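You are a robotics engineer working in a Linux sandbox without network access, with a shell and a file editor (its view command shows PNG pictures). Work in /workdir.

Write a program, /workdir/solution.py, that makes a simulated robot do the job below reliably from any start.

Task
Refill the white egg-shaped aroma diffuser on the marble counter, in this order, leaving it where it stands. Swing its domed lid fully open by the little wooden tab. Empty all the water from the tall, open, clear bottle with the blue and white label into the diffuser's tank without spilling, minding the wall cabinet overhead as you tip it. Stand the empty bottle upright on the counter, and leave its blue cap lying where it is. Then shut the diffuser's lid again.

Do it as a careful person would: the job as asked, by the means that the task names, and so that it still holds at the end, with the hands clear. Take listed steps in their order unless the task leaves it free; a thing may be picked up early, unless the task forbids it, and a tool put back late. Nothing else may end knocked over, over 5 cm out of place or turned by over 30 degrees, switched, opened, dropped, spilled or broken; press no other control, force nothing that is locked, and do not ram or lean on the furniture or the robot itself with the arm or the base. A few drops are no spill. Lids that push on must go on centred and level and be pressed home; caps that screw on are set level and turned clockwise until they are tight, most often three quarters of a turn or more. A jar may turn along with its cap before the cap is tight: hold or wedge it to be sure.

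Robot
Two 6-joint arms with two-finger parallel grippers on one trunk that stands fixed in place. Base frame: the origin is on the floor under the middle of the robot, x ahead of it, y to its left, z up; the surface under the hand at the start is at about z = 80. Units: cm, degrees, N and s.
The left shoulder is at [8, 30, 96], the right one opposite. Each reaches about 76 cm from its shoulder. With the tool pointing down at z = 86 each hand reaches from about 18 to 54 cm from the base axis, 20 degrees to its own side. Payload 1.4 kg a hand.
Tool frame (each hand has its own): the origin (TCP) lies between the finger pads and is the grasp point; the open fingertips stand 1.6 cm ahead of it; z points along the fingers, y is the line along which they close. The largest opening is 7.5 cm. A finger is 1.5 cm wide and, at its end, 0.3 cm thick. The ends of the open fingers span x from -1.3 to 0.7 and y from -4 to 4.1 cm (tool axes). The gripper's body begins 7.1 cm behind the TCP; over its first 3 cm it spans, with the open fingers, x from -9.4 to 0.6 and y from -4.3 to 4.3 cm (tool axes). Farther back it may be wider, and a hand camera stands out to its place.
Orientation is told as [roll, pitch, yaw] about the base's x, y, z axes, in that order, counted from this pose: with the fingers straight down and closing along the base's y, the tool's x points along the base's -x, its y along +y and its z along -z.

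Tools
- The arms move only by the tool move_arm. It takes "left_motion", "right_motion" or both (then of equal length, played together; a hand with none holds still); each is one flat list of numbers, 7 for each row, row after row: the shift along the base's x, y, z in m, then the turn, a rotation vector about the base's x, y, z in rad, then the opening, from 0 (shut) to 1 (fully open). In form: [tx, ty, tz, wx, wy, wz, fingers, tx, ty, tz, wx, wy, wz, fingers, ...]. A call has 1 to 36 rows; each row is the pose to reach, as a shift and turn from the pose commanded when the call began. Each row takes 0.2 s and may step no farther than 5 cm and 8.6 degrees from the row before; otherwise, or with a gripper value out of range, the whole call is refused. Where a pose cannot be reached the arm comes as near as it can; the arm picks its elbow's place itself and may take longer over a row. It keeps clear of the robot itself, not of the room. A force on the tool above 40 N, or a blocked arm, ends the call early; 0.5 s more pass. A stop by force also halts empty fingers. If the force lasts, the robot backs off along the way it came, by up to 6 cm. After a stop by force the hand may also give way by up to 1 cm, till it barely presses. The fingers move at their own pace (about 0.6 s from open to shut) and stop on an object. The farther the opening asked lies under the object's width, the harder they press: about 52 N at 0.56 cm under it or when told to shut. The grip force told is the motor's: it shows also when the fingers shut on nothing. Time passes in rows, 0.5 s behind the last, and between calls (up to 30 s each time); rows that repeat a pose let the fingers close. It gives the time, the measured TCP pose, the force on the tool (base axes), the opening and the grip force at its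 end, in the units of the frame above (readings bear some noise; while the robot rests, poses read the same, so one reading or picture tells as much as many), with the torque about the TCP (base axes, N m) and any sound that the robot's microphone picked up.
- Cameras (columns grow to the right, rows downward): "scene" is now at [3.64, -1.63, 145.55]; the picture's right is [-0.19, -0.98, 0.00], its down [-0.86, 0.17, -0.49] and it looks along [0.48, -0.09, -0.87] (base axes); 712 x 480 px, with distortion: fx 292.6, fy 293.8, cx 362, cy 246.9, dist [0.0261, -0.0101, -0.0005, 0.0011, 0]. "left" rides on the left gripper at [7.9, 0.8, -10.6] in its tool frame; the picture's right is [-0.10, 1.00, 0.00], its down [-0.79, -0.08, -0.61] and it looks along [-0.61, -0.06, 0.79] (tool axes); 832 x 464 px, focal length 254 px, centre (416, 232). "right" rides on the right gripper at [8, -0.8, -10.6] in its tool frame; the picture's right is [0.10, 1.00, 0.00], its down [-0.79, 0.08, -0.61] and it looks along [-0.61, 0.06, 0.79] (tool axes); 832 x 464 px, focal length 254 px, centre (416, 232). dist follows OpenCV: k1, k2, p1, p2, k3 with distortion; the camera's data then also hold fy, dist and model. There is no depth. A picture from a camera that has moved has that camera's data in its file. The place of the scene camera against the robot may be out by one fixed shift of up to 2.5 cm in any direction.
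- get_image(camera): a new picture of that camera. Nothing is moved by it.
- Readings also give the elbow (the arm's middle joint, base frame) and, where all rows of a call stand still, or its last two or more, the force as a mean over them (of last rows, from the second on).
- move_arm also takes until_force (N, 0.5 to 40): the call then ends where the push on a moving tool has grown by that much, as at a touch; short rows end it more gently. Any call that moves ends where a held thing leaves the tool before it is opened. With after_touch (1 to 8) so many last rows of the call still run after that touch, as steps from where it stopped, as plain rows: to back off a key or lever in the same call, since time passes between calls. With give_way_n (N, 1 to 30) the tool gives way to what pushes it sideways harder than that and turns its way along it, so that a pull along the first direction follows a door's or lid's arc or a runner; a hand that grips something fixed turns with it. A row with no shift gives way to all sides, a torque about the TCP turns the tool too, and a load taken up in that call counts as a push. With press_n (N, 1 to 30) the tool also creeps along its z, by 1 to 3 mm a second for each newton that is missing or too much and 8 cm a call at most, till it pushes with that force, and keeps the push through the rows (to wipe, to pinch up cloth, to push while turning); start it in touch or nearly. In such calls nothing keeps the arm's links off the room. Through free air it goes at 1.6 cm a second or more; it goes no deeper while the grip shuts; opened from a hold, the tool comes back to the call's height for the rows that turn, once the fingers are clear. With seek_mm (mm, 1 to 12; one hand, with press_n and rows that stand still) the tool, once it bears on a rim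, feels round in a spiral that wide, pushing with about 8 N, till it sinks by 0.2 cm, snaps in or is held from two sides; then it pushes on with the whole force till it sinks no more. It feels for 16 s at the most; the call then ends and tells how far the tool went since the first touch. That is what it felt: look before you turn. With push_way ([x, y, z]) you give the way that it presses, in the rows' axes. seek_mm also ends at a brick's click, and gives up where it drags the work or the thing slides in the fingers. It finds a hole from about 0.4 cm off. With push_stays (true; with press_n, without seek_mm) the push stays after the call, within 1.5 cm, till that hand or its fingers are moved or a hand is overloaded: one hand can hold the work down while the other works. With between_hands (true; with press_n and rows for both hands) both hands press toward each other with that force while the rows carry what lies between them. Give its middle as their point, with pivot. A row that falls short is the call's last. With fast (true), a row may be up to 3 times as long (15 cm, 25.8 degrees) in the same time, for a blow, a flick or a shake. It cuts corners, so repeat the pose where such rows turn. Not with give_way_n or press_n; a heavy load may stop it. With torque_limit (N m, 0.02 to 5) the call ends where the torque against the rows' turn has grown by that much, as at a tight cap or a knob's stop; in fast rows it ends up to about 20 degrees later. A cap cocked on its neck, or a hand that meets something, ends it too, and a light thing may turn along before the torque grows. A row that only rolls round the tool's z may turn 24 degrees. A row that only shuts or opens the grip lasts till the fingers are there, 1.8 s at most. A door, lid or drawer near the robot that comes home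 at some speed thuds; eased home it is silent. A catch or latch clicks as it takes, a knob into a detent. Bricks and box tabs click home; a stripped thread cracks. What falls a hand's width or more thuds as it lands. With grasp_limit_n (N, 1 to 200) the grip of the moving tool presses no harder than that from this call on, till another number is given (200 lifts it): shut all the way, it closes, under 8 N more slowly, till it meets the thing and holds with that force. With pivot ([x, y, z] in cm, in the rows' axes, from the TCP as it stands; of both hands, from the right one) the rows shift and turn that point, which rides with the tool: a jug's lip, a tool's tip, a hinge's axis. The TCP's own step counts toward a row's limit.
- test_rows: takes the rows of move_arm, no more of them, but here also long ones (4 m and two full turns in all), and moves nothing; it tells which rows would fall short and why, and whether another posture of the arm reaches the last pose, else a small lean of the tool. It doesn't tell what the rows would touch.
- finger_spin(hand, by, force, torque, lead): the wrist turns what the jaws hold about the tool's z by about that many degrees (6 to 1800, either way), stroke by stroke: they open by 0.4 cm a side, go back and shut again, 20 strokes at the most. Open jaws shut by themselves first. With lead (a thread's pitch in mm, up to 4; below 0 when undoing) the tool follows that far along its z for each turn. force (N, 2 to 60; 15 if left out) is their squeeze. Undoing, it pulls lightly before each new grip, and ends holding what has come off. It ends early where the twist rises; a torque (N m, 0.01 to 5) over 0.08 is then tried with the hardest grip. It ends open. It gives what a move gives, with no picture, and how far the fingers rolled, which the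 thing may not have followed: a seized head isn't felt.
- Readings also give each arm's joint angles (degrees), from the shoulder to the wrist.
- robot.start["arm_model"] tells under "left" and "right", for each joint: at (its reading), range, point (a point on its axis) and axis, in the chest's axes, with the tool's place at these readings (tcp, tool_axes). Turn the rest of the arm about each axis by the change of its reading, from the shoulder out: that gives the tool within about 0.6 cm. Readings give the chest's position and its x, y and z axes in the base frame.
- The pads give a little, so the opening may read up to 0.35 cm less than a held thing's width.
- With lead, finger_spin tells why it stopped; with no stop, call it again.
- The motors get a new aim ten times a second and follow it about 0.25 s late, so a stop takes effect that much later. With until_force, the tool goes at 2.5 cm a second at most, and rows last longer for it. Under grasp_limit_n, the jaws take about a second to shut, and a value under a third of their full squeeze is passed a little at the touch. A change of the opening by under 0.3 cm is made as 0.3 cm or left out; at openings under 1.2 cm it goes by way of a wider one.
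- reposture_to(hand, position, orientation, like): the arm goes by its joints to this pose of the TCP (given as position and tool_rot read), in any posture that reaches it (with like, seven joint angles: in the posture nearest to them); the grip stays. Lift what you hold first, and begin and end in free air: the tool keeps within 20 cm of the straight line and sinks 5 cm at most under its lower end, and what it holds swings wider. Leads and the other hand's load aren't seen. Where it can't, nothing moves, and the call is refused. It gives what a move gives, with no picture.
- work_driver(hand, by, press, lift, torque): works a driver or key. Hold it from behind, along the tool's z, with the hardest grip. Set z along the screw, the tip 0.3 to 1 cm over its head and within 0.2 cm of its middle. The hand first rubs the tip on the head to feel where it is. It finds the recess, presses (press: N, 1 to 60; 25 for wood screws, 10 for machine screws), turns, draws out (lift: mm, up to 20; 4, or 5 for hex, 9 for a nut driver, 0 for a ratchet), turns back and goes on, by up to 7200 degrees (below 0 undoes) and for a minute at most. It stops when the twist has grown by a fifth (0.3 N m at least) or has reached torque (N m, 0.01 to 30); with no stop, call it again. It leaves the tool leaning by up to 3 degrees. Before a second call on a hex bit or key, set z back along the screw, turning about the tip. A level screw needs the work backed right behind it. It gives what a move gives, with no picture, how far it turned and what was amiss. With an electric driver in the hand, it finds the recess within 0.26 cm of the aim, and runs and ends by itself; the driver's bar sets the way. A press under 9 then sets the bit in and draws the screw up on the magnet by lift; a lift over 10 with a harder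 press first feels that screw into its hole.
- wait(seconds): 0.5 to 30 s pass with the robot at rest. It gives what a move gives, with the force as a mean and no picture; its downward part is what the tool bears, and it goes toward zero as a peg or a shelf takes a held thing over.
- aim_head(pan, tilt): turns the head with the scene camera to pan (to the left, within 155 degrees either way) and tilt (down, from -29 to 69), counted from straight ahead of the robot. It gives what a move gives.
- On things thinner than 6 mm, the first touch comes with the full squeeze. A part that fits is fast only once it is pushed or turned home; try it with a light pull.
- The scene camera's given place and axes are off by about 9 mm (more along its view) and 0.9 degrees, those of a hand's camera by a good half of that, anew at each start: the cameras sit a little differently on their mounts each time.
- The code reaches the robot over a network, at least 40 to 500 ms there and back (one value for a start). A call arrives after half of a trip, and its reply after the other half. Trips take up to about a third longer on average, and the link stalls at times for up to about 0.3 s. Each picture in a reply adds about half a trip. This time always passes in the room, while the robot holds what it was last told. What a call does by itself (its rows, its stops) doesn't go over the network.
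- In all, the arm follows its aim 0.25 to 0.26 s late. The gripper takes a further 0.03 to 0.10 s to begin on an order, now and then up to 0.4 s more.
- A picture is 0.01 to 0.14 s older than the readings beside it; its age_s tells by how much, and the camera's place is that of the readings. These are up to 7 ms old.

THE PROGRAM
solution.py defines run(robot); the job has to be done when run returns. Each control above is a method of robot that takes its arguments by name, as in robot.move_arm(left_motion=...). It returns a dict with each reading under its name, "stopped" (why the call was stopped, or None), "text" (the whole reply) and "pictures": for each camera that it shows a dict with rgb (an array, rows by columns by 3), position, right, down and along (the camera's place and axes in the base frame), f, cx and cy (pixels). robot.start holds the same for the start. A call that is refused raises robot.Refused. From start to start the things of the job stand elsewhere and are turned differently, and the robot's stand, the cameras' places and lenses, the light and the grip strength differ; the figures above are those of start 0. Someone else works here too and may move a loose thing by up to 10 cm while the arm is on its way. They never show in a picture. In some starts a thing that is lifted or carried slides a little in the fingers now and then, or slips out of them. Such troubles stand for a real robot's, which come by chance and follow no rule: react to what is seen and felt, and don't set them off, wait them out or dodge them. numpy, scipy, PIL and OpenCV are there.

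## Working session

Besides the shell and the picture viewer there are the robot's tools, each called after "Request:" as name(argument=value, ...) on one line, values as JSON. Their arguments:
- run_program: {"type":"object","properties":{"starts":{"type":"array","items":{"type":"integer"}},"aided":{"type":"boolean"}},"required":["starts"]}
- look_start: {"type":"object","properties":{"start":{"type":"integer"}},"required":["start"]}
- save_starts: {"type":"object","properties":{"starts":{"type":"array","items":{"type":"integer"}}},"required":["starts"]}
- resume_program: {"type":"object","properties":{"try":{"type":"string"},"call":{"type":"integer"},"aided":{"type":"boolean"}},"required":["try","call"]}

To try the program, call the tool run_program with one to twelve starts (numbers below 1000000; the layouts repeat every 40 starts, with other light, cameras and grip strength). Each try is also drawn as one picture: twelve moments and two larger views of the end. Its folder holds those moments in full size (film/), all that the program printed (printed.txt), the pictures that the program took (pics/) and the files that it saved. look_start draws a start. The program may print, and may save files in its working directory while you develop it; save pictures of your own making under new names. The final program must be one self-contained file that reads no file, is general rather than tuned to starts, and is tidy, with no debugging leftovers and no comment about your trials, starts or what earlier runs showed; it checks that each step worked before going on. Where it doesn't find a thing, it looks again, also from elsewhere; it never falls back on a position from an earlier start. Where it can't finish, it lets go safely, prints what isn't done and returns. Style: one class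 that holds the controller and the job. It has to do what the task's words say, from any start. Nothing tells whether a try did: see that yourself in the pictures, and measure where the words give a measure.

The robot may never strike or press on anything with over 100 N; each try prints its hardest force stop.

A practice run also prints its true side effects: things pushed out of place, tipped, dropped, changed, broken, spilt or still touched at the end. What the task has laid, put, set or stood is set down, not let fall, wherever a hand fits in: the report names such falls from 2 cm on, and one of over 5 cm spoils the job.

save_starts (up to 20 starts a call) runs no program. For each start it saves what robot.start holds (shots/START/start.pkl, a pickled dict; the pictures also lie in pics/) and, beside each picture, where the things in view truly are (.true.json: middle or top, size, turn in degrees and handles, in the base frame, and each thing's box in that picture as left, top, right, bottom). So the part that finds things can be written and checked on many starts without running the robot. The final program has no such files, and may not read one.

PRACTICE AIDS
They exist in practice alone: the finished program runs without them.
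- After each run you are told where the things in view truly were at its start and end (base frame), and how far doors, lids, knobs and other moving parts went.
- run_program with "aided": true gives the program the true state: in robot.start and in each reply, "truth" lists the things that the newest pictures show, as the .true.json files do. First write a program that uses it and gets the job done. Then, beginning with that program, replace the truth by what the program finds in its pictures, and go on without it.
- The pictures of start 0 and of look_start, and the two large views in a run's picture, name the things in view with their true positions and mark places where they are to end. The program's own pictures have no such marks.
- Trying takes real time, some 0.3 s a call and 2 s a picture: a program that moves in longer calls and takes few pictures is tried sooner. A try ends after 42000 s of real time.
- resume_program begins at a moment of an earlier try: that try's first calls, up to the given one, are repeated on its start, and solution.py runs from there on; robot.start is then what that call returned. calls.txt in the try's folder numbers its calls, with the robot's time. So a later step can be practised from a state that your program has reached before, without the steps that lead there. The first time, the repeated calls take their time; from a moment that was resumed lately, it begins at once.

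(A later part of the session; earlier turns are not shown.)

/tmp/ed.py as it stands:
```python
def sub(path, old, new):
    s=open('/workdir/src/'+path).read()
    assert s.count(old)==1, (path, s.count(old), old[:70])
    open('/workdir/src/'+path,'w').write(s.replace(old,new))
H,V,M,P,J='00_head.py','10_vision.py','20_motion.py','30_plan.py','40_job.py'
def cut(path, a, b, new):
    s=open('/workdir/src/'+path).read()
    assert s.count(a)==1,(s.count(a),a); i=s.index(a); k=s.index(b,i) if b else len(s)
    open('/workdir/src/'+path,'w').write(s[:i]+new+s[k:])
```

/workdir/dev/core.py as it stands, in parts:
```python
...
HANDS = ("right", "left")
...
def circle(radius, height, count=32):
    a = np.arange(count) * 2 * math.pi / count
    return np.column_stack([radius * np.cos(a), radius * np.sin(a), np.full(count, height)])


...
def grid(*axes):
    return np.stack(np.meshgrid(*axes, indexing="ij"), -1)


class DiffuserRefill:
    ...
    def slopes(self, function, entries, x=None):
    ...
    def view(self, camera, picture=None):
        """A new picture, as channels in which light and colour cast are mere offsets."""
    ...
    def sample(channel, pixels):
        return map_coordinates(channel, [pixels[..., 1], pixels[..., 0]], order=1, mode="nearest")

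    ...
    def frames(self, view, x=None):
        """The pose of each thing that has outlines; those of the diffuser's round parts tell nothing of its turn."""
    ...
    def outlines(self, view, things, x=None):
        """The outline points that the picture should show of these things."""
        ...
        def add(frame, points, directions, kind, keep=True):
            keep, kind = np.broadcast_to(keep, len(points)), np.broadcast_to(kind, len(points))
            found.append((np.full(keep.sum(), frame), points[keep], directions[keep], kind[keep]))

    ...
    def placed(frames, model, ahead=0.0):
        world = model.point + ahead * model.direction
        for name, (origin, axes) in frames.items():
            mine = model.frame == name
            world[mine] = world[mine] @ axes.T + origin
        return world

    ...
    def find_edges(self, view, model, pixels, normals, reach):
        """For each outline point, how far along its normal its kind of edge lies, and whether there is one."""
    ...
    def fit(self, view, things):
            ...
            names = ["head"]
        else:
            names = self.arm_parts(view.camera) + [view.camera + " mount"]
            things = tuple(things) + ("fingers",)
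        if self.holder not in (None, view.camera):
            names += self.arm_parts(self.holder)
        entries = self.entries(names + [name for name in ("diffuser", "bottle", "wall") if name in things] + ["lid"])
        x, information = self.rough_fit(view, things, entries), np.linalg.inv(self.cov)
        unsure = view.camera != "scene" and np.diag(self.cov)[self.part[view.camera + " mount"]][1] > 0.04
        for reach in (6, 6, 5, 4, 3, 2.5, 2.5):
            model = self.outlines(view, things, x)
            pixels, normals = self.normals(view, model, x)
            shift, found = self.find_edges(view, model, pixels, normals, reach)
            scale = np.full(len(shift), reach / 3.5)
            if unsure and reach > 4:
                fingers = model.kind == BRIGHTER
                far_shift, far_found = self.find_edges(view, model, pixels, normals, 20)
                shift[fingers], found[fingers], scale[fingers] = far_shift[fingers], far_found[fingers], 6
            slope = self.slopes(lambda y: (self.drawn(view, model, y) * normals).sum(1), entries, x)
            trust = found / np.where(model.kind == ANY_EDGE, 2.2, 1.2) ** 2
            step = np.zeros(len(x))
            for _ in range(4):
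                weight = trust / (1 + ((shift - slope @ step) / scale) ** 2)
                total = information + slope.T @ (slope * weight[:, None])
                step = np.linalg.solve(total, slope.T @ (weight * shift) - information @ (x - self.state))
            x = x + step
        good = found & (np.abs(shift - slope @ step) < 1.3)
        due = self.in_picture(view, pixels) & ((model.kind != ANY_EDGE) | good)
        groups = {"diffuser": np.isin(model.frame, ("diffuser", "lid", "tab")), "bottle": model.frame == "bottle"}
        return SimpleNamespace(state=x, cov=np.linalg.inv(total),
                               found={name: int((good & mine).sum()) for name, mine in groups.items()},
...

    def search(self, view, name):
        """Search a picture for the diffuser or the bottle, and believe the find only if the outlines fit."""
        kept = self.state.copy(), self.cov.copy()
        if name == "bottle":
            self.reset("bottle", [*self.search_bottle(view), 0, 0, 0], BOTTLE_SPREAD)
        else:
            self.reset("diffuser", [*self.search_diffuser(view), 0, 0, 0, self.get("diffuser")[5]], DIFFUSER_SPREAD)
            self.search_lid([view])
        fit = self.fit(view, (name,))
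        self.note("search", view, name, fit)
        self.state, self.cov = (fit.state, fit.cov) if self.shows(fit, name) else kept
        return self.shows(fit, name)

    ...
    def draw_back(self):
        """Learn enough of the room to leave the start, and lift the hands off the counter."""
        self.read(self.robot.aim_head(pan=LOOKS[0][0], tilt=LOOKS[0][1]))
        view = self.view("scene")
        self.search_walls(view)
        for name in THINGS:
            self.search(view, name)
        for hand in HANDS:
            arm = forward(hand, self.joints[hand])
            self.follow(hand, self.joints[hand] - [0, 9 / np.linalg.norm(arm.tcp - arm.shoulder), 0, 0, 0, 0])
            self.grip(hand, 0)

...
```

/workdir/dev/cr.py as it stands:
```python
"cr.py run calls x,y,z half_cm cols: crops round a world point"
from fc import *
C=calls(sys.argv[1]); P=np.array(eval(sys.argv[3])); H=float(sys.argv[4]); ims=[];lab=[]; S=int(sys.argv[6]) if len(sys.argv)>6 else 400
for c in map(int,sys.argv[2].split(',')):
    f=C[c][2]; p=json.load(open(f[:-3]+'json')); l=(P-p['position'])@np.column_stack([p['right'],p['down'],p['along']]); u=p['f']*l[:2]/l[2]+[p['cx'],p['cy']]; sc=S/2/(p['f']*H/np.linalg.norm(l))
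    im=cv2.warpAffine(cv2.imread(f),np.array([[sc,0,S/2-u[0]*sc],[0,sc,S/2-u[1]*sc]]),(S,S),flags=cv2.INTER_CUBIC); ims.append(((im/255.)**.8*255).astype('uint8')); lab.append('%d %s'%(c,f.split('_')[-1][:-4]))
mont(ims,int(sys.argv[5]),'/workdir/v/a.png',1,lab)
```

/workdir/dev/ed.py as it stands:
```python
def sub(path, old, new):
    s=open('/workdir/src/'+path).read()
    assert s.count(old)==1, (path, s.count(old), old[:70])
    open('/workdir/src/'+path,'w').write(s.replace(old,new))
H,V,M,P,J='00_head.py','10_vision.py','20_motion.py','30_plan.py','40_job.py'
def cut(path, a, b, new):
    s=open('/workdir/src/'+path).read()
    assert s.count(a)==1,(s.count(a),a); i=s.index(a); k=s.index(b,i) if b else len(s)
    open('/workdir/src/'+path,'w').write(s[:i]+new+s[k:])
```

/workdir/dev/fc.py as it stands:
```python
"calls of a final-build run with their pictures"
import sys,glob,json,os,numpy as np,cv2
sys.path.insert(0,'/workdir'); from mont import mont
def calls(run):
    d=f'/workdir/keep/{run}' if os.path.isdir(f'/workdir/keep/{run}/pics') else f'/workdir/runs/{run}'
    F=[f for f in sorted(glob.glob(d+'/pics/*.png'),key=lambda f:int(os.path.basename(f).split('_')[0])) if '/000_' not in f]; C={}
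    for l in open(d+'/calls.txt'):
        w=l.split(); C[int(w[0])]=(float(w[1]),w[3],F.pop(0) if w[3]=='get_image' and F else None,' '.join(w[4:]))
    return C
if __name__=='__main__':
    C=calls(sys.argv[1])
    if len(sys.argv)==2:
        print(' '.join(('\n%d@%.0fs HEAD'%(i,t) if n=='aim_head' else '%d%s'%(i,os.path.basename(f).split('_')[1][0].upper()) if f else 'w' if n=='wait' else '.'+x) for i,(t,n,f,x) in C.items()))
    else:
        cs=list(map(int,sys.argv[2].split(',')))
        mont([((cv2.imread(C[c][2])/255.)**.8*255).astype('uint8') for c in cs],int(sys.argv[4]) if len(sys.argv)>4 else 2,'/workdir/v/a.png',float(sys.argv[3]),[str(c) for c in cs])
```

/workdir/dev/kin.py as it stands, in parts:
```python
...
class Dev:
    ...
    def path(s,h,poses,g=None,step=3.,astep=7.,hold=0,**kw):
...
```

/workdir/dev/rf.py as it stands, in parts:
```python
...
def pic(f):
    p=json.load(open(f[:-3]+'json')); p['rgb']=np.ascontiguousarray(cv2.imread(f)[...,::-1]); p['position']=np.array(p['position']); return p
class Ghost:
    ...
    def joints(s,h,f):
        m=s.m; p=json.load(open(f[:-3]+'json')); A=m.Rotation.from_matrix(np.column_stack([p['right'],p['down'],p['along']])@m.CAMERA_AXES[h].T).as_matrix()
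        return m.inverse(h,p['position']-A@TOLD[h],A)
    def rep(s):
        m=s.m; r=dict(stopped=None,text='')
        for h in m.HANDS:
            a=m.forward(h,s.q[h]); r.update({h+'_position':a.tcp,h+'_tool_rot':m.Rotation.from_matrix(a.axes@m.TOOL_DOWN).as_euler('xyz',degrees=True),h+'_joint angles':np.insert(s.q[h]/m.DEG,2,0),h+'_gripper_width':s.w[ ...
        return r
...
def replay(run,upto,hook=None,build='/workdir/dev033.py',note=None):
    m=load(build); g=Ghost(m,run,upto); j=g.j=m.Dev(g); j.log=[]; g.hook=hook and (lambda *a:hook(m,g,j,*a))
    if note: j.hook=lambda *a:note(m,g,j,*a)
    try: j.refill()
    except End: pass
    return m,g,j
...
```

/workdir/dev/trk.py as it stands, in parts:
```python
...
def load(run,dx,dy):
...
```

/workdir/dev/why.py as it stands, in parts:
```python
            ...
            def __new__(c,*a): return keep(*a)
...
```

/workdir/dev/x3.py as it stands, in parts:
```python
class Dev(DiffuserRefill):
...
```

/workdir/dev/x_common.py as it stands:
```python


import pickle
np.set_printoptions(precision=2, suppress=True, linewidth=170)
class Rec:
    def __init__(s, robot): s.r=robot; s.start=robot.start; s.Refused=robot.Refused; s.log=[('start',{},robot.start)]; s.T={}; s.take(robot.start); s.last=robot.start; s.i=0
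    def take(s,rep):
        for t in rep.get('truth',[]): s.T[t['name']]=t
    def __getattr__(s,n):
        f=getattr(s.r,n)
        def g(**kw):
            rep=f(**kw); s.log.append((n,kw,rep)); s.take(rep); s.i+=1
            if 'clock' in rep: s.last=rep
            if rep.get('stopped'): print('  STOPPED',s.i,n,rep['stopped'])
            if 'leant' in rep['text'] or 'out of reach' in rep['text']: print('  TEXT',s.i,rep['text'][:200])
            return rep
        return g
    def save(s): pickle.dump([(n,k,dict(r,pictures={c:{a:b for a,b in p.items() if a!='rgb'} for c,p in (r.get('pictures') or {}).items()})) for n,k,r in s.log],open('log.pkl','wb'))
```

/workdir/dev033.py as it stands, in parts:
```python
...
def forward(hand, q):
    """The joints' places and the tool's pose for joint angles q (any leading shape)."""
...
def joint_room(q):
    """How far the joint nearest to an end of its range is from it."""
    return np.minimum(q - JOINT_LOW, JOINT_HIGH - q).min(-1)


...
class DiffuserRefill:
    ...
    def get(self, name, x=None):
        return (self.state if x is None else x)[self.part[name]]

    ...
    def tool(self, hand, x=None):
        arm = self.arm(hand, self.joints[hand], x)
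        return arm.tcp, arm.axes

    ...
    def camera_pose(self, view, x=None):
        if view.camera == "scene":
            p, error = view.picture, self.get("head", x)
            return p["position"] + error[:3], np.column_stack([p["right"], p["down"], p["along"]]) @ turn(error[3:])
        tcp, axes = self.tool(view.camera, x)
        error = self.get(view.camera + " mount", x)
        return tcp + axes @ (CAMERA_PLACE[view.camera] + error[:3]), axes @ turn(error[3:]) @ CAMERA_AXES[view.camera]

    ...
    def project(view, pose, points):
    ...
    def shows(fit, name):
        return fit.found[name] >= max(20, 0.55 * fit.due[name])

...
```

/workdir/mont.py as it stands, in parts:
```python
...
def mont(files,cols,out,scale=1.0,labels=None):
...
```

View /workdir/v/a.png

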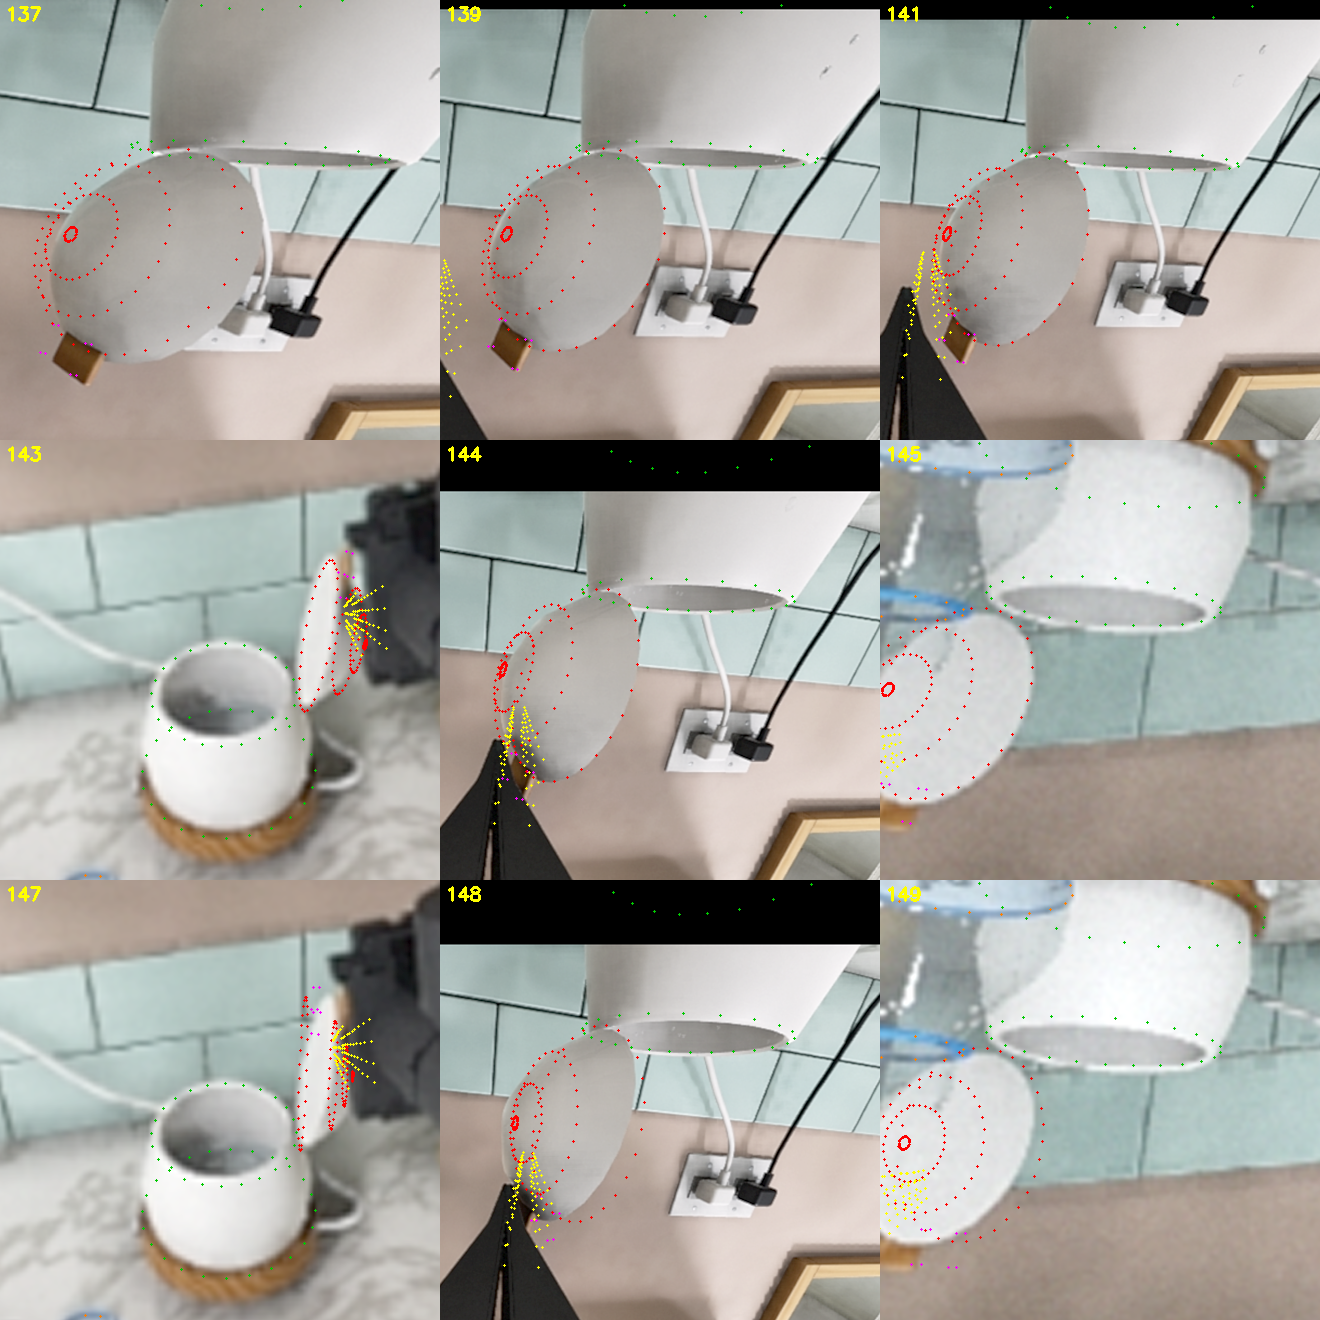

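```bash
cd /workdir; for s in 120 122 123 124 125 127 129 130; do cp -r runs/033_start$s keep/033_start$s; done; cd dev; cat > m1.py <<'EOF'
from rf import *
ims=[];lab=[]
for run in sys.argv[1:]:
    def note(m,g,j,tag,*a):
        if tag=='track' and a[0].camera!='scene' and g.i<30: print(run,g.i,a[0].camera,j.get(a[0].camera+' mount',a[2].state)/[1,1,1,m.DEG,m.DEG,m.DEG],np.sqrt(np.diag(a[2].cov))[j.part[a[0].camera+' mount']][:3],j.shows(a[2],a[1]))
    m,g,j=replay(run,30,note=note)
    d=os.path.dirname(g.C[11][2])
    for h,f,w in(('right',d+'/000_right.png',7.5),('right',g.C[11][2],0),('left',d+'/000_left.png',7.5),('left',g.C[12][2],0)):
        v=m.SimpleNamespace(camera=h,picture=pic(f)); im=((cv2.imread(f)/255.)**.6*255).astype('uint8')
        for x,col in((0*j.state,(255,0,0)),(j.state,(0,255,255))):
            t,R=j.tool(h,x)
            for s in(1,-1): cv2.polylines(im,[j.project(v,j.camera_pose(v,x),t+((m.FINGER_OUTLINE+[0,w/2,0])*[1,s,1])@R.T).round().astype('int32')],False,col,1)
        ims.append(im[180:,230:600]); lab.append(run[-3:]+h)
mont(ims,4,'/workdir/v/a.png',1,lab)
EOF
python m1.py 033_start126 033_start128 033_start121 033_start131 | awk 'NR<=14 || $2>20'
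```

```text
033_start126 12 right [-0.35 -0.16  0.13 -0.01 -0.05  0.04] [0.21 0.08 0.31] True
033_start126 12 left [0.24 0.   0.09 0.01 0.02 0.03] [0.2  0.06 0.28] True
033_start126 12 right [-0.8  -0.21 -0.04 -0.   -0.11  0.04] [0.19 0.07 0.31] True
033_start126 12 left [0.27 0.01 0.04 0.02 0.03 0.02] [0.2  0.06 0.28] True
033_start126 17 left [ 0.27  0.01  0.1   0.12 -0.16 -0.01] [0.18 0.06 0.25] True
033_start126 22 left [ 0.31  0.02  0.05  0.18 -0.14 -0.02] [0.17 0.06 0.24] True
033_start126 24 left [ 0.35  0.01 -0.03  0.07 -0.1  -0.05] [0.16 0.05 0.23] True
033_start126 27 left [ 0.33  0.01 -0.    0.07 -0.1  -0.05] [0.16 0.05 0.22] True
033_start128 12 right [ 0.13  0.03 -0.24  0.09  0.03 -0.07] [0.2  0.06 0.29] True
033_start128 12 left [-0.07  0.   -0.18 -0.02 -0.04 -0.  ] [0.19 0.06 0.29] True
033_start128 12 right [ 0.17  0.04 -0.28  0.12  0.02 -0.08] [0.2  0.06 0.29] True
033_start128 12 left [-0.01  0.01 -0.26 -0.04 -0.04  0.  ] [0.19 0.06 0.29] True
033_start128 15 right [ 0.17  0.04 -0.29  0.17  0.03 -0.08] [0.17 0.06 0.23] True
033_start128 17 right [ 0.19  0.04 -0.32  0.18  0.03 -0.08] [0.16 0.06 0.22] True
033_start128 21 right [ 0.21  0.05 -0.34  0.22  0.01 -0.09] [0.14 0.05 0.19] True
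033_start128 23 right [ 0.21  0.04 -0.33  0.2  -0.01 -0.09] [0.14 0.05 0.19] True
033_start128 23 right [ 0.22  0.04 -0.34  0.2  -0.02 -0.09] [0.13 0.05 0.19] True
033_start121 21 right [-0.29 -0.12  0.48 -0.09 -0.08  0.05] [0.04 0.05 0.05] True
033_start121 25 right [-0.28 -0.12  0.47 -0.09 -0.11  0.07] [0.03 0.05 0.05] True
033_start131 23 right [-0.04 -0.13  0.02  0.11 -0.17 -0.01] [0.04 0.05 0.05] True
033_start131 26 right [-0.04 -0.13  0.01  0.11 -0.17 -0.01] [0.04 0.05 0.05] True
```

View /workdir/v/a.png

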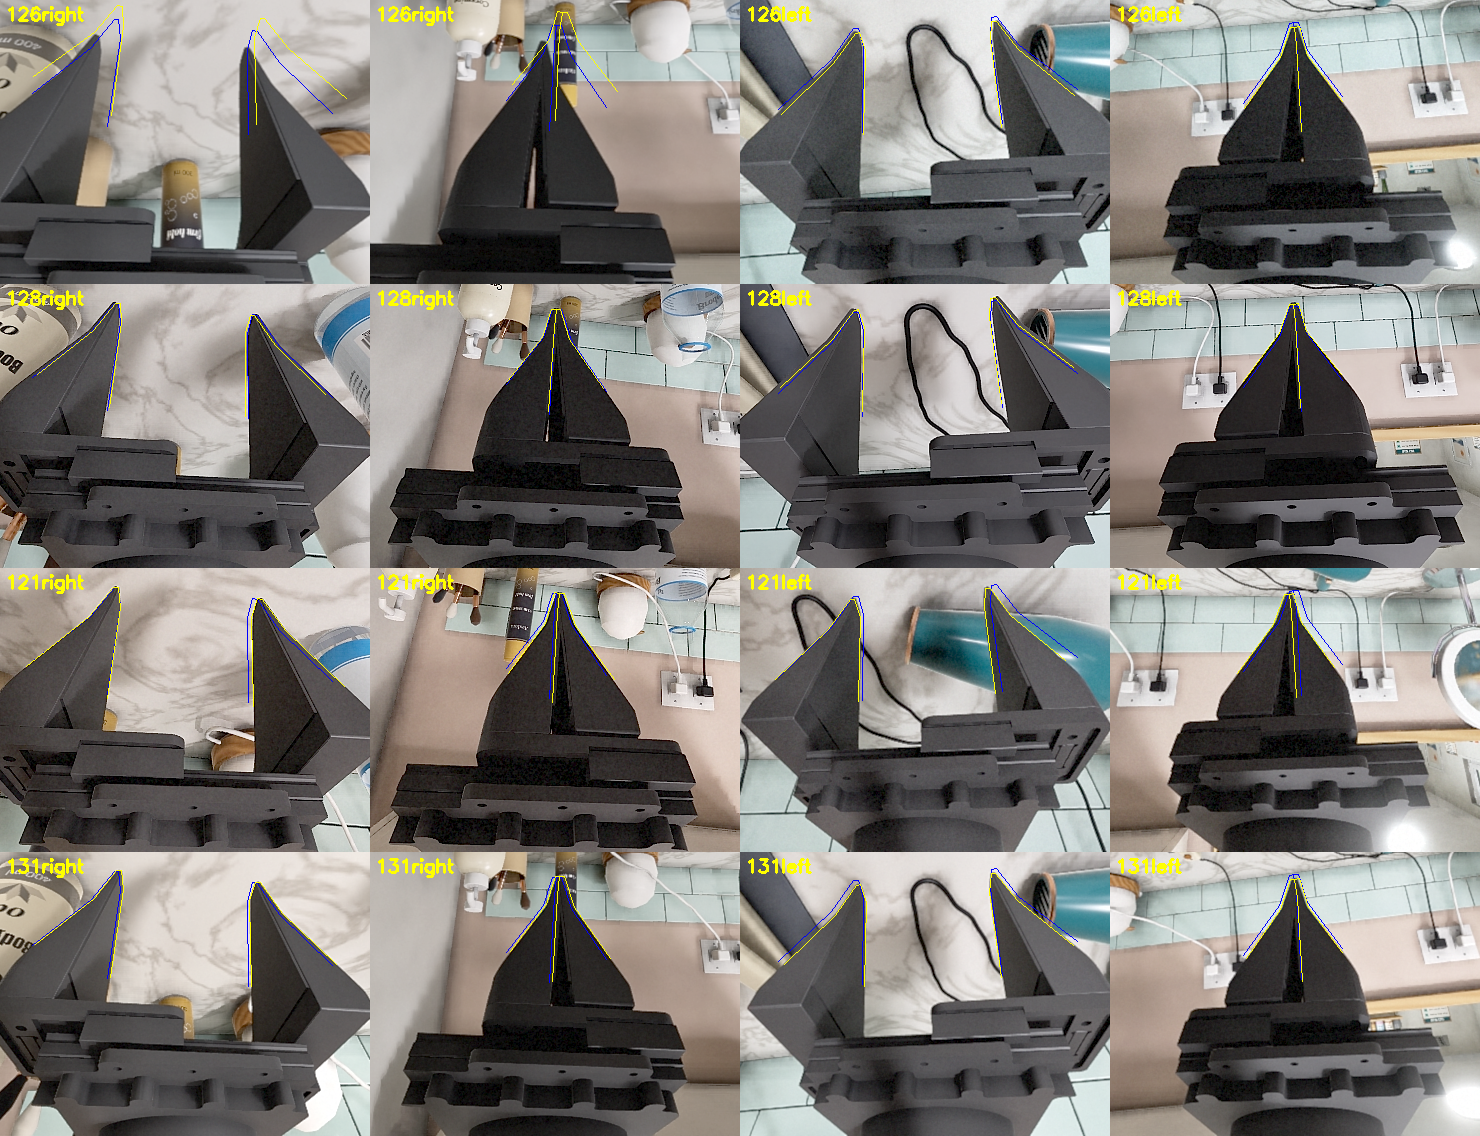

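```bash
cd /workdir/dev; cat > e42.py <<'EOF'
from ed import *
sub(V,'''        unsure = view.camera != "scene" and np.diag(self.cov)[self.part[view.camera + " mount"]][1] > 0.04
''','')
cut(V,'            scale = np.full(len(shift), reach / 3.5)','            slope = self.slopes(lambda y:','')
sub(V,'((shift - slope @ step) / scale) ** 2','((shift - slope @ step) * 3.5 / reach) ** 2')
sub(V,'''    def search(self, view, name):
''','''    def search_fingers(self, view):
        """Learn how a hand's camera sits on its mount from where it shows the dark, open fingers."""
        hand, model = view.camera, self.outlines(view, ("fingers",))
        normals, shifts = self.normals(view, model, self.state)[1], grid(*[np.linspace(-2, 2, 29)] * 3).reshape(-1, 3)
        world = self.placed(self.frames(view), model) - shifts[:, None] @ self.tool(hand)[1].T
        pixels = self.project(view, self.camera_pose(view), world)
        contrast = self.sample(view.light, pixels + 2.5 * normals) - self.sample(view.light, pixels - 2.5 * normals)
        best = np.argmax(np.clip(contrast, 0, 0.5).sum(1) - 0.5 * (shifts ** 2).sum(1))
        self.get(hand + " mount")[:3] += shifts[best]
        fit = self.fit(view, ())
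        self.state, self.cov = fit.state, fit.cov

    def search(self, view, name):
''')
sub(J,'''        """Learn enough of the room to leave the start, and lift the hands off the counter."""
''','''        """Learn enough of the cameras and the room to leave the start, and lift the hands off the counter."""
        for hand in HANDS:
            self.search_fingers(self.view(hand, self.robot.start["pictures"].get(hand)))
''')
EOF
python e42.py; cd ..; cat src/*.py > dev/core.py; cat src/*.py dev/x_common.py dev/x3.py > devnew.py; cd dev; cat > m2.py <<'EOF'
from rf import *
import pickle,time
m=load('/workdir/devnew.py'); R=[]; seen=set()
for f in sorted(glob.glob('/workdir/keep/*/000_right.png')+glob.glob('/workdir/keep/*/pics/000_right.png')+glob.glob('/workdir/shots/*/pics/000_right.png')+glob.glob('/workdir/runs/*/pics/000_right.png')):
    name=f.split('/')[3].split('start')[-1]
    if name in seen: continue
    seen.add(name); g=Ghost.__new__(Ghost); g.m=m; g.T={}; g.q={h:g.joints(h,f.replace('right',h)) for h in m.HANDS}; g.w={h:7.5 for h in m.HANDS}; g.start=g.rep(); j=m.Dev(g)
    for h in m.HANDS:
        t=time.process_time(); v=j.view(h,pic(f.replace('right',h))); j.search_fingers(v); t=time.process_time()-t
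        mo=j.outlines(v,('fingers',)); px,n=j.normals(v,mo,j.state); sh,fo=j.find_edges(v,mo,px,n,3); good=(fo&(abs(sh)<1)).sum()
        im=((v.picture['rgb'][...,::-1]/255.)**.6*255).astype('uint8').copy()
        for u in px: cv2.circle(im,tuple(u.round().astype(int).tolist()),1,(0,255,255),-1)
        R.append((good,name,h,j.get(h+' mount').copy(),im[150:,230:600]))
print(len(R),t,np.sqrt(np.diag(j.cov))[j.part['left mount']]); M=np.array([r[3][:3] for r in R]); print(M.mean(0),M.std(0),np.sort(np.linalg.norm(M,axis=1))[-8:]); R.sort(key=lambda r:r[0]); print([r[0] for r in R])
S=R[:6]+sorted(R,key=lambda r:-np.linalg.norm(r[3][:3]))[:6]
for r in S: print(*r[:3],r[3][:3])
mont([r[4] for r in S],4,'/workdir/v/a.png',1,[r[1]+r[2] for r in S])
EOF
python m2.py
```

```text
128 0.15382848900000212 [0.06 0.08 0.09 0.   0.   0.  ]
[-0.01  0.01  0.06] [0.39 0.31 0.43] [1.1  1.12 1.14 1.18 1.32 1.38 1.57 1.6 ]
[np.int64(27), np.int64(28), np.int64(29), np.int64(29), np.int64(29), np.int64(29), np.int64(29), np.int64(29), np.int64(29), np.int64(29), np.int64(29), np.int64(29), np.int64(29), np.int64(30), np.int64(30), np.int64(30), np.int64(30), np.int64(31), np.int64(31), np.int64(31), np.int64(32), np.int64(32), np.int64(32), np.int64(32), np.int64(32), np.int64(32), np.int64(33), np.int64(34), np.int64(34), np.int64(34), np.int64(34), np.int64(34), np.int64(34), np.int64(35), np.int64(35), np.int64(35), np.int64(35), np.int64(35), np.int64(35), np.int64(35), np.int64(35), np.int64(35), np.int64(35), np.int64(35), np.int64(36), np.int64(36), np.int64(36), np.int64(36), np.int64(36), np.int64(36), np.int64(36), np.int64(36), np.int64(37), np.int64(37), np.int64(37), np.int64(37), np.int64(37), np.int64(37), np.int64(37), np.int64(37), np.int64(37), np.int64(37), np.int64(37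), np.int64(37), np.int64(38), np.int64(38), np.int64(38), np.int64(38), np.int64(38), np.int64(38), np.int64(38), np.int64(38), np.int64(38), np.int64(38), np.int64(38), np.int64(38), np.int64(38), np.int64(38), np.int64(38), np.int64(38), np.int64(38), np.int64(38), np.int64(38), np.int64(39), np.int64(39), np.int64(39), np.int64(39), np.int64(39), np.int64(39), np.int64(39), np.int64(39), np.int64(39), np.int64(39), np.int64(39), np.int64(39), np.int64(39), np.int64(39), np.int64(39), np.int64(39), np.int64(39), np.int64(39), np.int64(39), np.int64(39), np.int64(39), np.int64(39), np.int64(39), np.int64(39), np.int64(39), np.int64(39), np.int64(39), np.int64(39), np.int64(39), np.int64(39), np.int64(39), np.int64(40), np.int64(40), np.int64(40), np.int64(40), np.int64(40), np.int64(40), np.int64(40), np.int64(40), np.int64(40), np.int64(40), np.int64(40), np.int64(40), np.int64(40), np.int64(40)]
27 23 left [ 0.67 -0.03 -0.58]
28 11 left [-0.04 -0.12 -0.47]
29 33 left [ 0.2   0.2  -0.09]
29 38 left [-0.3  -0.48  0.24]
29 91 left [-0.03 -0.17 -0.11]
29 94 left [ 0.4  -0.04 -0.52]
40 96 right [-1.4  -0.36  0.7 ]
36 126 right [0.12 0.69 1.41]
40 7 right [ 0.11 -0.11 -1.37]
38 12 right [ 0.68 -0.65 -0.93]
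39 34 left [ 0.57  0.37 -0.96]
35 32 right [-0.69  0.42  0.8 ]
```

View /workdir/v/a.png

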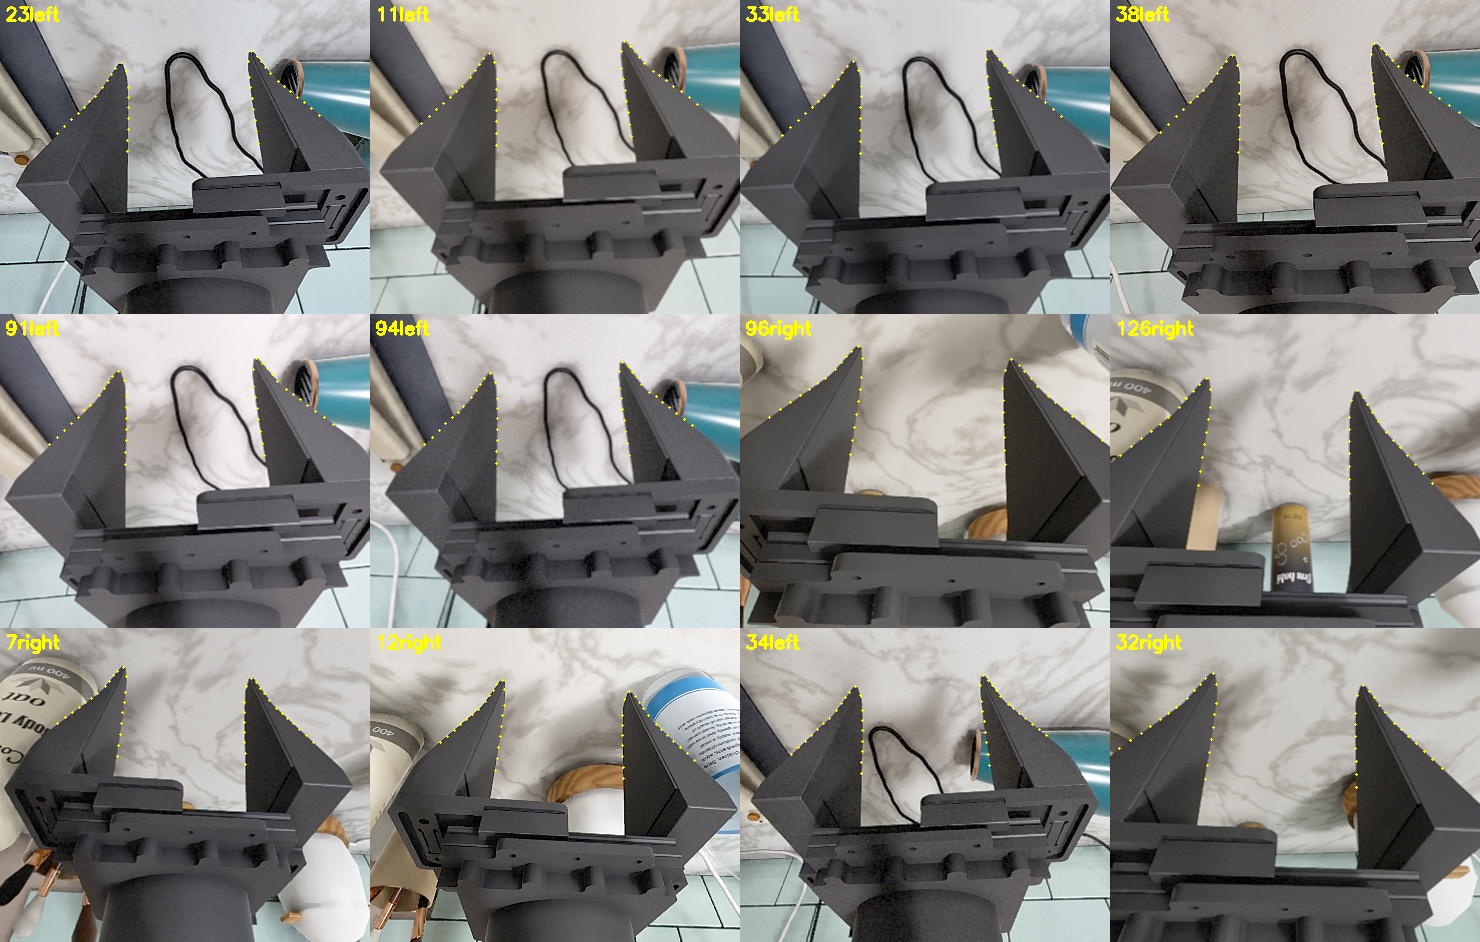

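```bash
cd /workdir/dev; export OMP_NUM_THREADS=1 OPENBLAS_NUM_THREADS=1; (python rf.py 033_start121 130 73 > /tmp/a.txt & python rf.py 033_start131 111 75 > /tmp/b.txt; wait); grep -v "   D \[" /tmp/a.txt | tail -42; echo; grep -v "   D \[" /tmp/b.txt | tail -22; python cr.py 033_start121 97,98,99,102,103,104,109,122,123,124,128,145 68,-16,95 20 3 420
```

```text
[102] REUSED 102
[102] track right diffuser 18/59 NO
[103] track scene diffuser 11/22 NO
[104] track left diffuser 13/23 NO
[104] REUSED 103
[104] lid search [72. 73.] 0.00
[104] search right diffuser 15/55 NO
[104] lid search [72. 18.] 0.00
[104] search scene diffuser 5/11 NO
[104] lid search [72. 26.] 0.00
[104] search left diffuser 16/25 NO
[104] lid search [72. 18.] 0.00
[104] search scene diffuser 5/11 NO
[104] SETBACK the diffuser is not where it was
[109] track right bottle 44/52 
[109] plan  3.8 [[-10.0, -30.0, 0.0, 0.0], [0.0, -50.0, 0.0, 0.0], [-10.0, -50.0, 0.0, -0.8], [-10.0, -50.0, 1.0, 0.0], [-20.0, -50.0, 4.0, 0.0]]
[111] track right bottle 46/56 
[112] track right diffuser 78/98 
[114] track right bottle 43/53 
[115] track scene diffuser 10/12 NO
[116] track left diffuser 13/23 NO
[117] track right diffuser 64/93 
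[117] SETBACK the right arm was held back on its way
[122] track right bottle 32/44 
[122] plan  7.0 [[-10.0, -30.0, 0.0, -0.8], [-20.0, -50.0, 1.0, 0.0], [-30.0, -50.0, 1.0, 0.0], [-30.0, -50.0, 2.2, 0.0], [-10.0, -50.0, 6.0, -1.6]]
[122] REUSED 122
[122] track right bottle 35/46 
[122] REUSED 122
[122] track right diffuser 23/75 NO
[123] track scene diffuser 7/18 NO
[124] track left diffuser 15/24 NO
[124] REUSED 123
[124] lid search [72.  4.] 0.00
[124] search right diffuser 14/44 NO
[124] lid search [72. 24.] 0.00
[124] search scene diffuser 4/10 NO
[124] lid search [69. 15.] 0.00
[124] search left diffuser 20/35 
[124] SETBACK the diffuser is not where it was
[128] track right bottle 37/49 
[128] plan  7.0 [[30.0, 40.0, 1.0, 1.6], [60.0, 40.0, 1.0, 0.9], [60.0, 40.0, 1.0, 0.8], [58.3, 41.7, 1.2, 0.9], [41.7, 50.0, 3.7, 1.6]]
[128] SETBACK no clear way for the right arm

[82] track right bottle 84/100 
[85] track right bottle 63/86 
[85] close in r 0 lid /103 D / [ 66.6 -14. ] B / [36.6 -1.  89.4] 0 w 7.5 miss [ 0.2  0.1 -0.1] sag0.0 
[87] track right bottle 46/63 
[87] close in r 0 lid /103 D / [ 66.6 -14. ] B / [36.6 -1.  89.4] 0 w 7.5 miss [0.1 0.1 0.1] sag0.0 
[90] track right bottle 40/48 
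[93] track right bottle 43/50 
[93] lifted r 0 lid /103 D / [ 66.6 -14. ] B / [37.1 -1.1 93.2] 0 w 6.6  sag0.0 
[94] track right bottle 41/48 
[94] plan  4.9 [[-20.0, -30.0, 1.0, 0.0], [-40.0, -40.0, 0.2, 0.0], [-46.7, -40.0, 0.2, -0.1], [-40.0, -40.0, 1.0, -0.5], [-30.0, -40.0, 3.7, 0.1]]
[96] track right bottle 43/53 
[97] track right diffuser 84/92 
[99] track right bottle 43/55 
[100] track scene diffuser 17/17 NO
[101] track left diffuser 50/55 
[101] pour r 44 lid /104 D / [ 66.4 -14. ] B / [61.3 -3.6 95.5] 44 w 6.6 miss [0. 0. 0.] sag0.5 
[104] track right bottle 40/52 
[105] track scene diffuser 20/22 
[105] SETBACK the right arm was held back on its way
[109] track right bottle 40/51 
[109] plan  7.0 [[-10.0, -40.0, 1.0, 0.0], [-39.4, -42.5, 1.4, -0.2], [-44.4, -40.3, 1.4, -0.2], [-39.4, -40.3, 2.4, -0.4], [-20.3, -47.5, 5.4, 0.8]]
[109] SETBACK no clear way for the right arm
```

View /workdir/v/a.png

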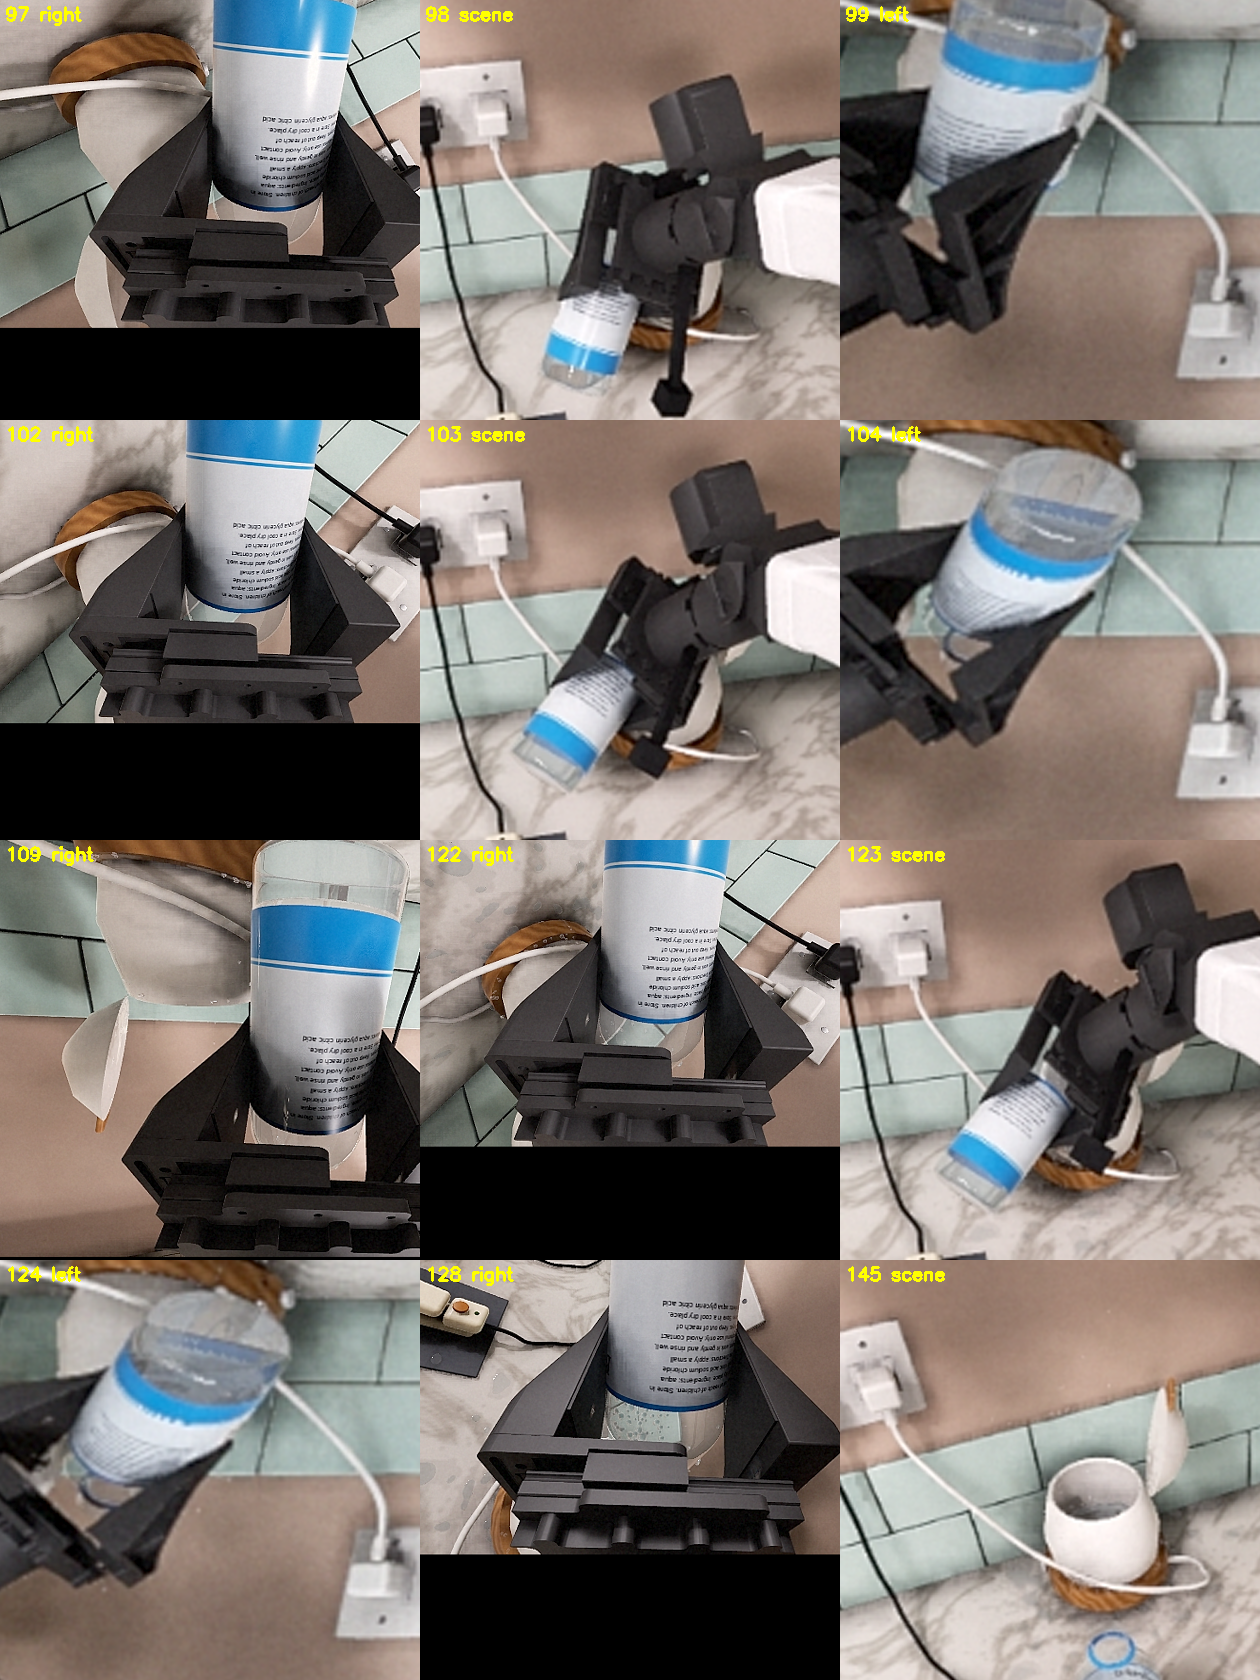

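```bash
cd /workdir/dev; sed -n 92,130p ../keep/033_start121/calls.txt | tr '\n' ';'; echo; sed -n 95,112p ../keep/033_start131/calls.txt | tr '\n' ';'; echo; grep -v "   D \[" /tmp/a.txt | sed -n 1,32p; cat > jq.py <<'EOF'
from rf import *
m=load('/workdir/dev033.py'); g=Ghost(m,sys.argv[1])
for c in range(int(sys.argv[2]),int(sys.argv[3])):
    f=g.C[c][2]
    if f and 'right' in f: q=g.joints('right',f); a=m.forward('right',q); print(c,(q/m.DEG).round(1),a.tcp,'room %.1f'%(m.joint_room(q)/m.DEG))
EOF
python jq.py 033_start121 90 132; python jq.py 033_start131 94 113; python fc.py 033_start121 102,109,117,122 0.9
```

```text
92 113.6 s get_image;93 119.3 s move_arm;94 119.4 s get_image;95 120.1 s get_image;96 125.6 s move_arm;97 125.7 s get_image;98 126.3 s get_image;99 126.6 s get_image;100 127.2 s get_image;101 131.2 s move_arm;102 131.3 s get_image;103 131.9 s get_image;104 132.2 s get_image;105 134.1 s move_arm;106 136.8 s move_arm;107 138.2 s move_arm;108 145.2 s move_arm;109 145.3 s get_image;110 150.0 s move_arm;111 150.1 s get_image;112 150.7 s get_image;113 156.3 s move_arm;114 156.5 s get_image;115 157.7 s get_image;116 157.9 s get_image;117 158.5 s get_image;118 160.7 s move_arm;119 162.1 s move_arm;120 163.5 s move_arm;121 167.0 s move_arm;122 167.1 s get_image;123 167.7 s get_image;124 168.0 s get_image;125 170.1 s move_arm;126 175.4 s move_arm;127 179.0 s wait;128 179.1 s get_image;129 187.4 s move_arm;130 189.8 s move_arm;
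95 157.4 s move_arm;96 157.8 s get_image;97 158.9 s get_image;98 164.5 s move_arm;99 165.0 s get_image;100 166.2 s get_image;101 166.9 s get_image;102 169.1 s move_arm;103 172.5 s move_arm;104 172.9 s get_image;105 173.9 s get_image;106 175.9 s move_arm;107 181.4 s move_arm;108 185.3 s wait;109 185.7 s get_image;110 194.1 s move_arm;111 196.4 s move_arm;112 196.8 s get_image;
Setback: the right arm was held back on its way.
Setback: the diffuser is not where it was.
Setback: the right arm was held back on its way.
Setback: the diffuser is not where it was.
Setback: no clear way for the right arm.
[75] track scene bottle 94/117 
[75] track scene diffuser 53/60 
[75] track right diffuser 37/40 
[75] track left diffuser 57/77 
[75] lid search [74. 98.] 0.78
[75] track scene diffuser 55/59 
[75] track right diffuser 35/39 
[75] track left diffuser 56/75 
[75] survey r 0 lid /99 D / [ 68.8 -17. ] B / [ 47.7 -13.9  89.4] 0 w 0.0  sag0.0 wall 75.1 -61.0
[75] plan right 5.8 (array([7.4, 0. , 2.4]), [12.0, 7.0, 1.5])
[78] track scene bottle 95/117 
[80] track right bottle 88/107 
[83] track right bottle 80/99 
[83] close in r 0 lid /99 D / [ 68.7 -17. ] B / [ 47.7 -13.9  89.4] 0 w 7.5 miss [ 0.   0.2 -0.1] sag0.0 
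[85] track right bottle 48/65 
[85] close in r 0 lid /99 D / [ 68.7 -17. ] B / [ 47.7 -13.9  89.4] 0 w 7.5 miss [0.  0.1 0.1] sag0.0 
[88] track right bottle 42/49 
[91] track right bottle 41/47 
[91] lifted r 0 lid /99 D / [ 68.7 -17. ] B / [ 47.6 -13.6  93.1] 2 w 6.6  sag0.0 
[92] track right bottle 44/50 
[92] plan  3.0 [[10.0, -40.0, 0.0, 0.0], [-2.5, -50.0, 0.3, 0.0], [-7.8, -50.0, 0.3, 0.0], [-12.2, -50.0, 1.1, 0.0], [-17.2, -50.0, 4.0, -0.2]]
[94] track right bottle 40/48 
[95] track right diffuser 107/141 
[97] track right bottle 41/49 
[98] track scene diffuser 9/12 NO
[99] track left diffuser 14/24 NO
[100] track right diffuser 81/105 
91 [ 24.5  11.1 139.3 -40.1 100.1   7.3] [ 48.14 -13.35  91.18] room 26.7
92 [ 24.6  11.1 139.3 -40.1 100.1   7.3] [ 48.13 -13.34  91.17] room 26.7
94 [ 24.5  33.1 106.2 -29.4 101.8   7.8] [59.8  -8.6  91.26] room 56.6
95 [ 24.5  33.1 106.2 -29.4 101.8   7.9] [59.8  -8.61 91.26] room 56.6
97 [14.5 39.4 77.1 17.6 73.7 34.7] [59.51 -8.85 92.46] room 53.1
100 [14.5 39.4 77.1 17.6 73.7 34.7] [59.51 -8.85 92.47] room 53.1
102 [11.1 48.  60.1 32.5 62.7 53.1] [60.61 -8.33 94.17] room 36.1
109 [ 24.1  31.4 107.  -27.1 101.1   8.1] [59.21 -9.01 91.49] room 58.9
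111 [ 27.1  34.1 102.7 -22.9 113.5  13.3] [59.6  -8.99 90.84] room 58.5
112 [ 27.1  34.1 102.7 -22.9 113.5  13.3] [59.6  -8.99 90.87] room 58.5
114 [16.7 42.1 70.3 27.7 82.7 38.6] [59.25 -8.94 91.48] room 46.3
117 [16.7 42.1 70.3 27.7 82.7 38.6] [59.25 -8.94 91.48] room 46.3
122 [ 9.4 52.6 49.5 43.9 58.  50.9] [60.21 -9.2  94.89] room 25.5
128 [  1.7  57.8  47.1  17.2  17.1 115.4] [ 63.21 -11.24 106.66] room 0.6
131 [ 27.1  30.4  98.7 -10.  110.8  16.8] [58.51 -8.48 92.98] room 61.2
94 [ 29.2  13.9 132.9 -27.2  41.4 -22.4] [36.98  0.33 91.17] room 33.1
96 [ 38.6  43.2  83.4  -5.7 146.   26.4] [58.48 -4.41 92.67] room 26.0
97 [ 38.6  43.2  83.4  -5.7 146.   26.4] [58.48 -4.41 92.67] room 26.0
99 [ 26.7  56.6  40.1  46.2 105.9  59. ] [61.8  -3.   92.74] room 16.1
104 [20.6 58.5 38.1 46.2 85.7 71.2] [62.77 -2.83 93.23] room 14.1
109 [  8.9  63.   31.3  33.6  35.8 116.2] [ 65.38  -4.68 105.07] room -0.2
112 [ 37.4  43.3  76.7   5.  143.2  29.8] [59.17 -4.44 94.09] room 28.8
```

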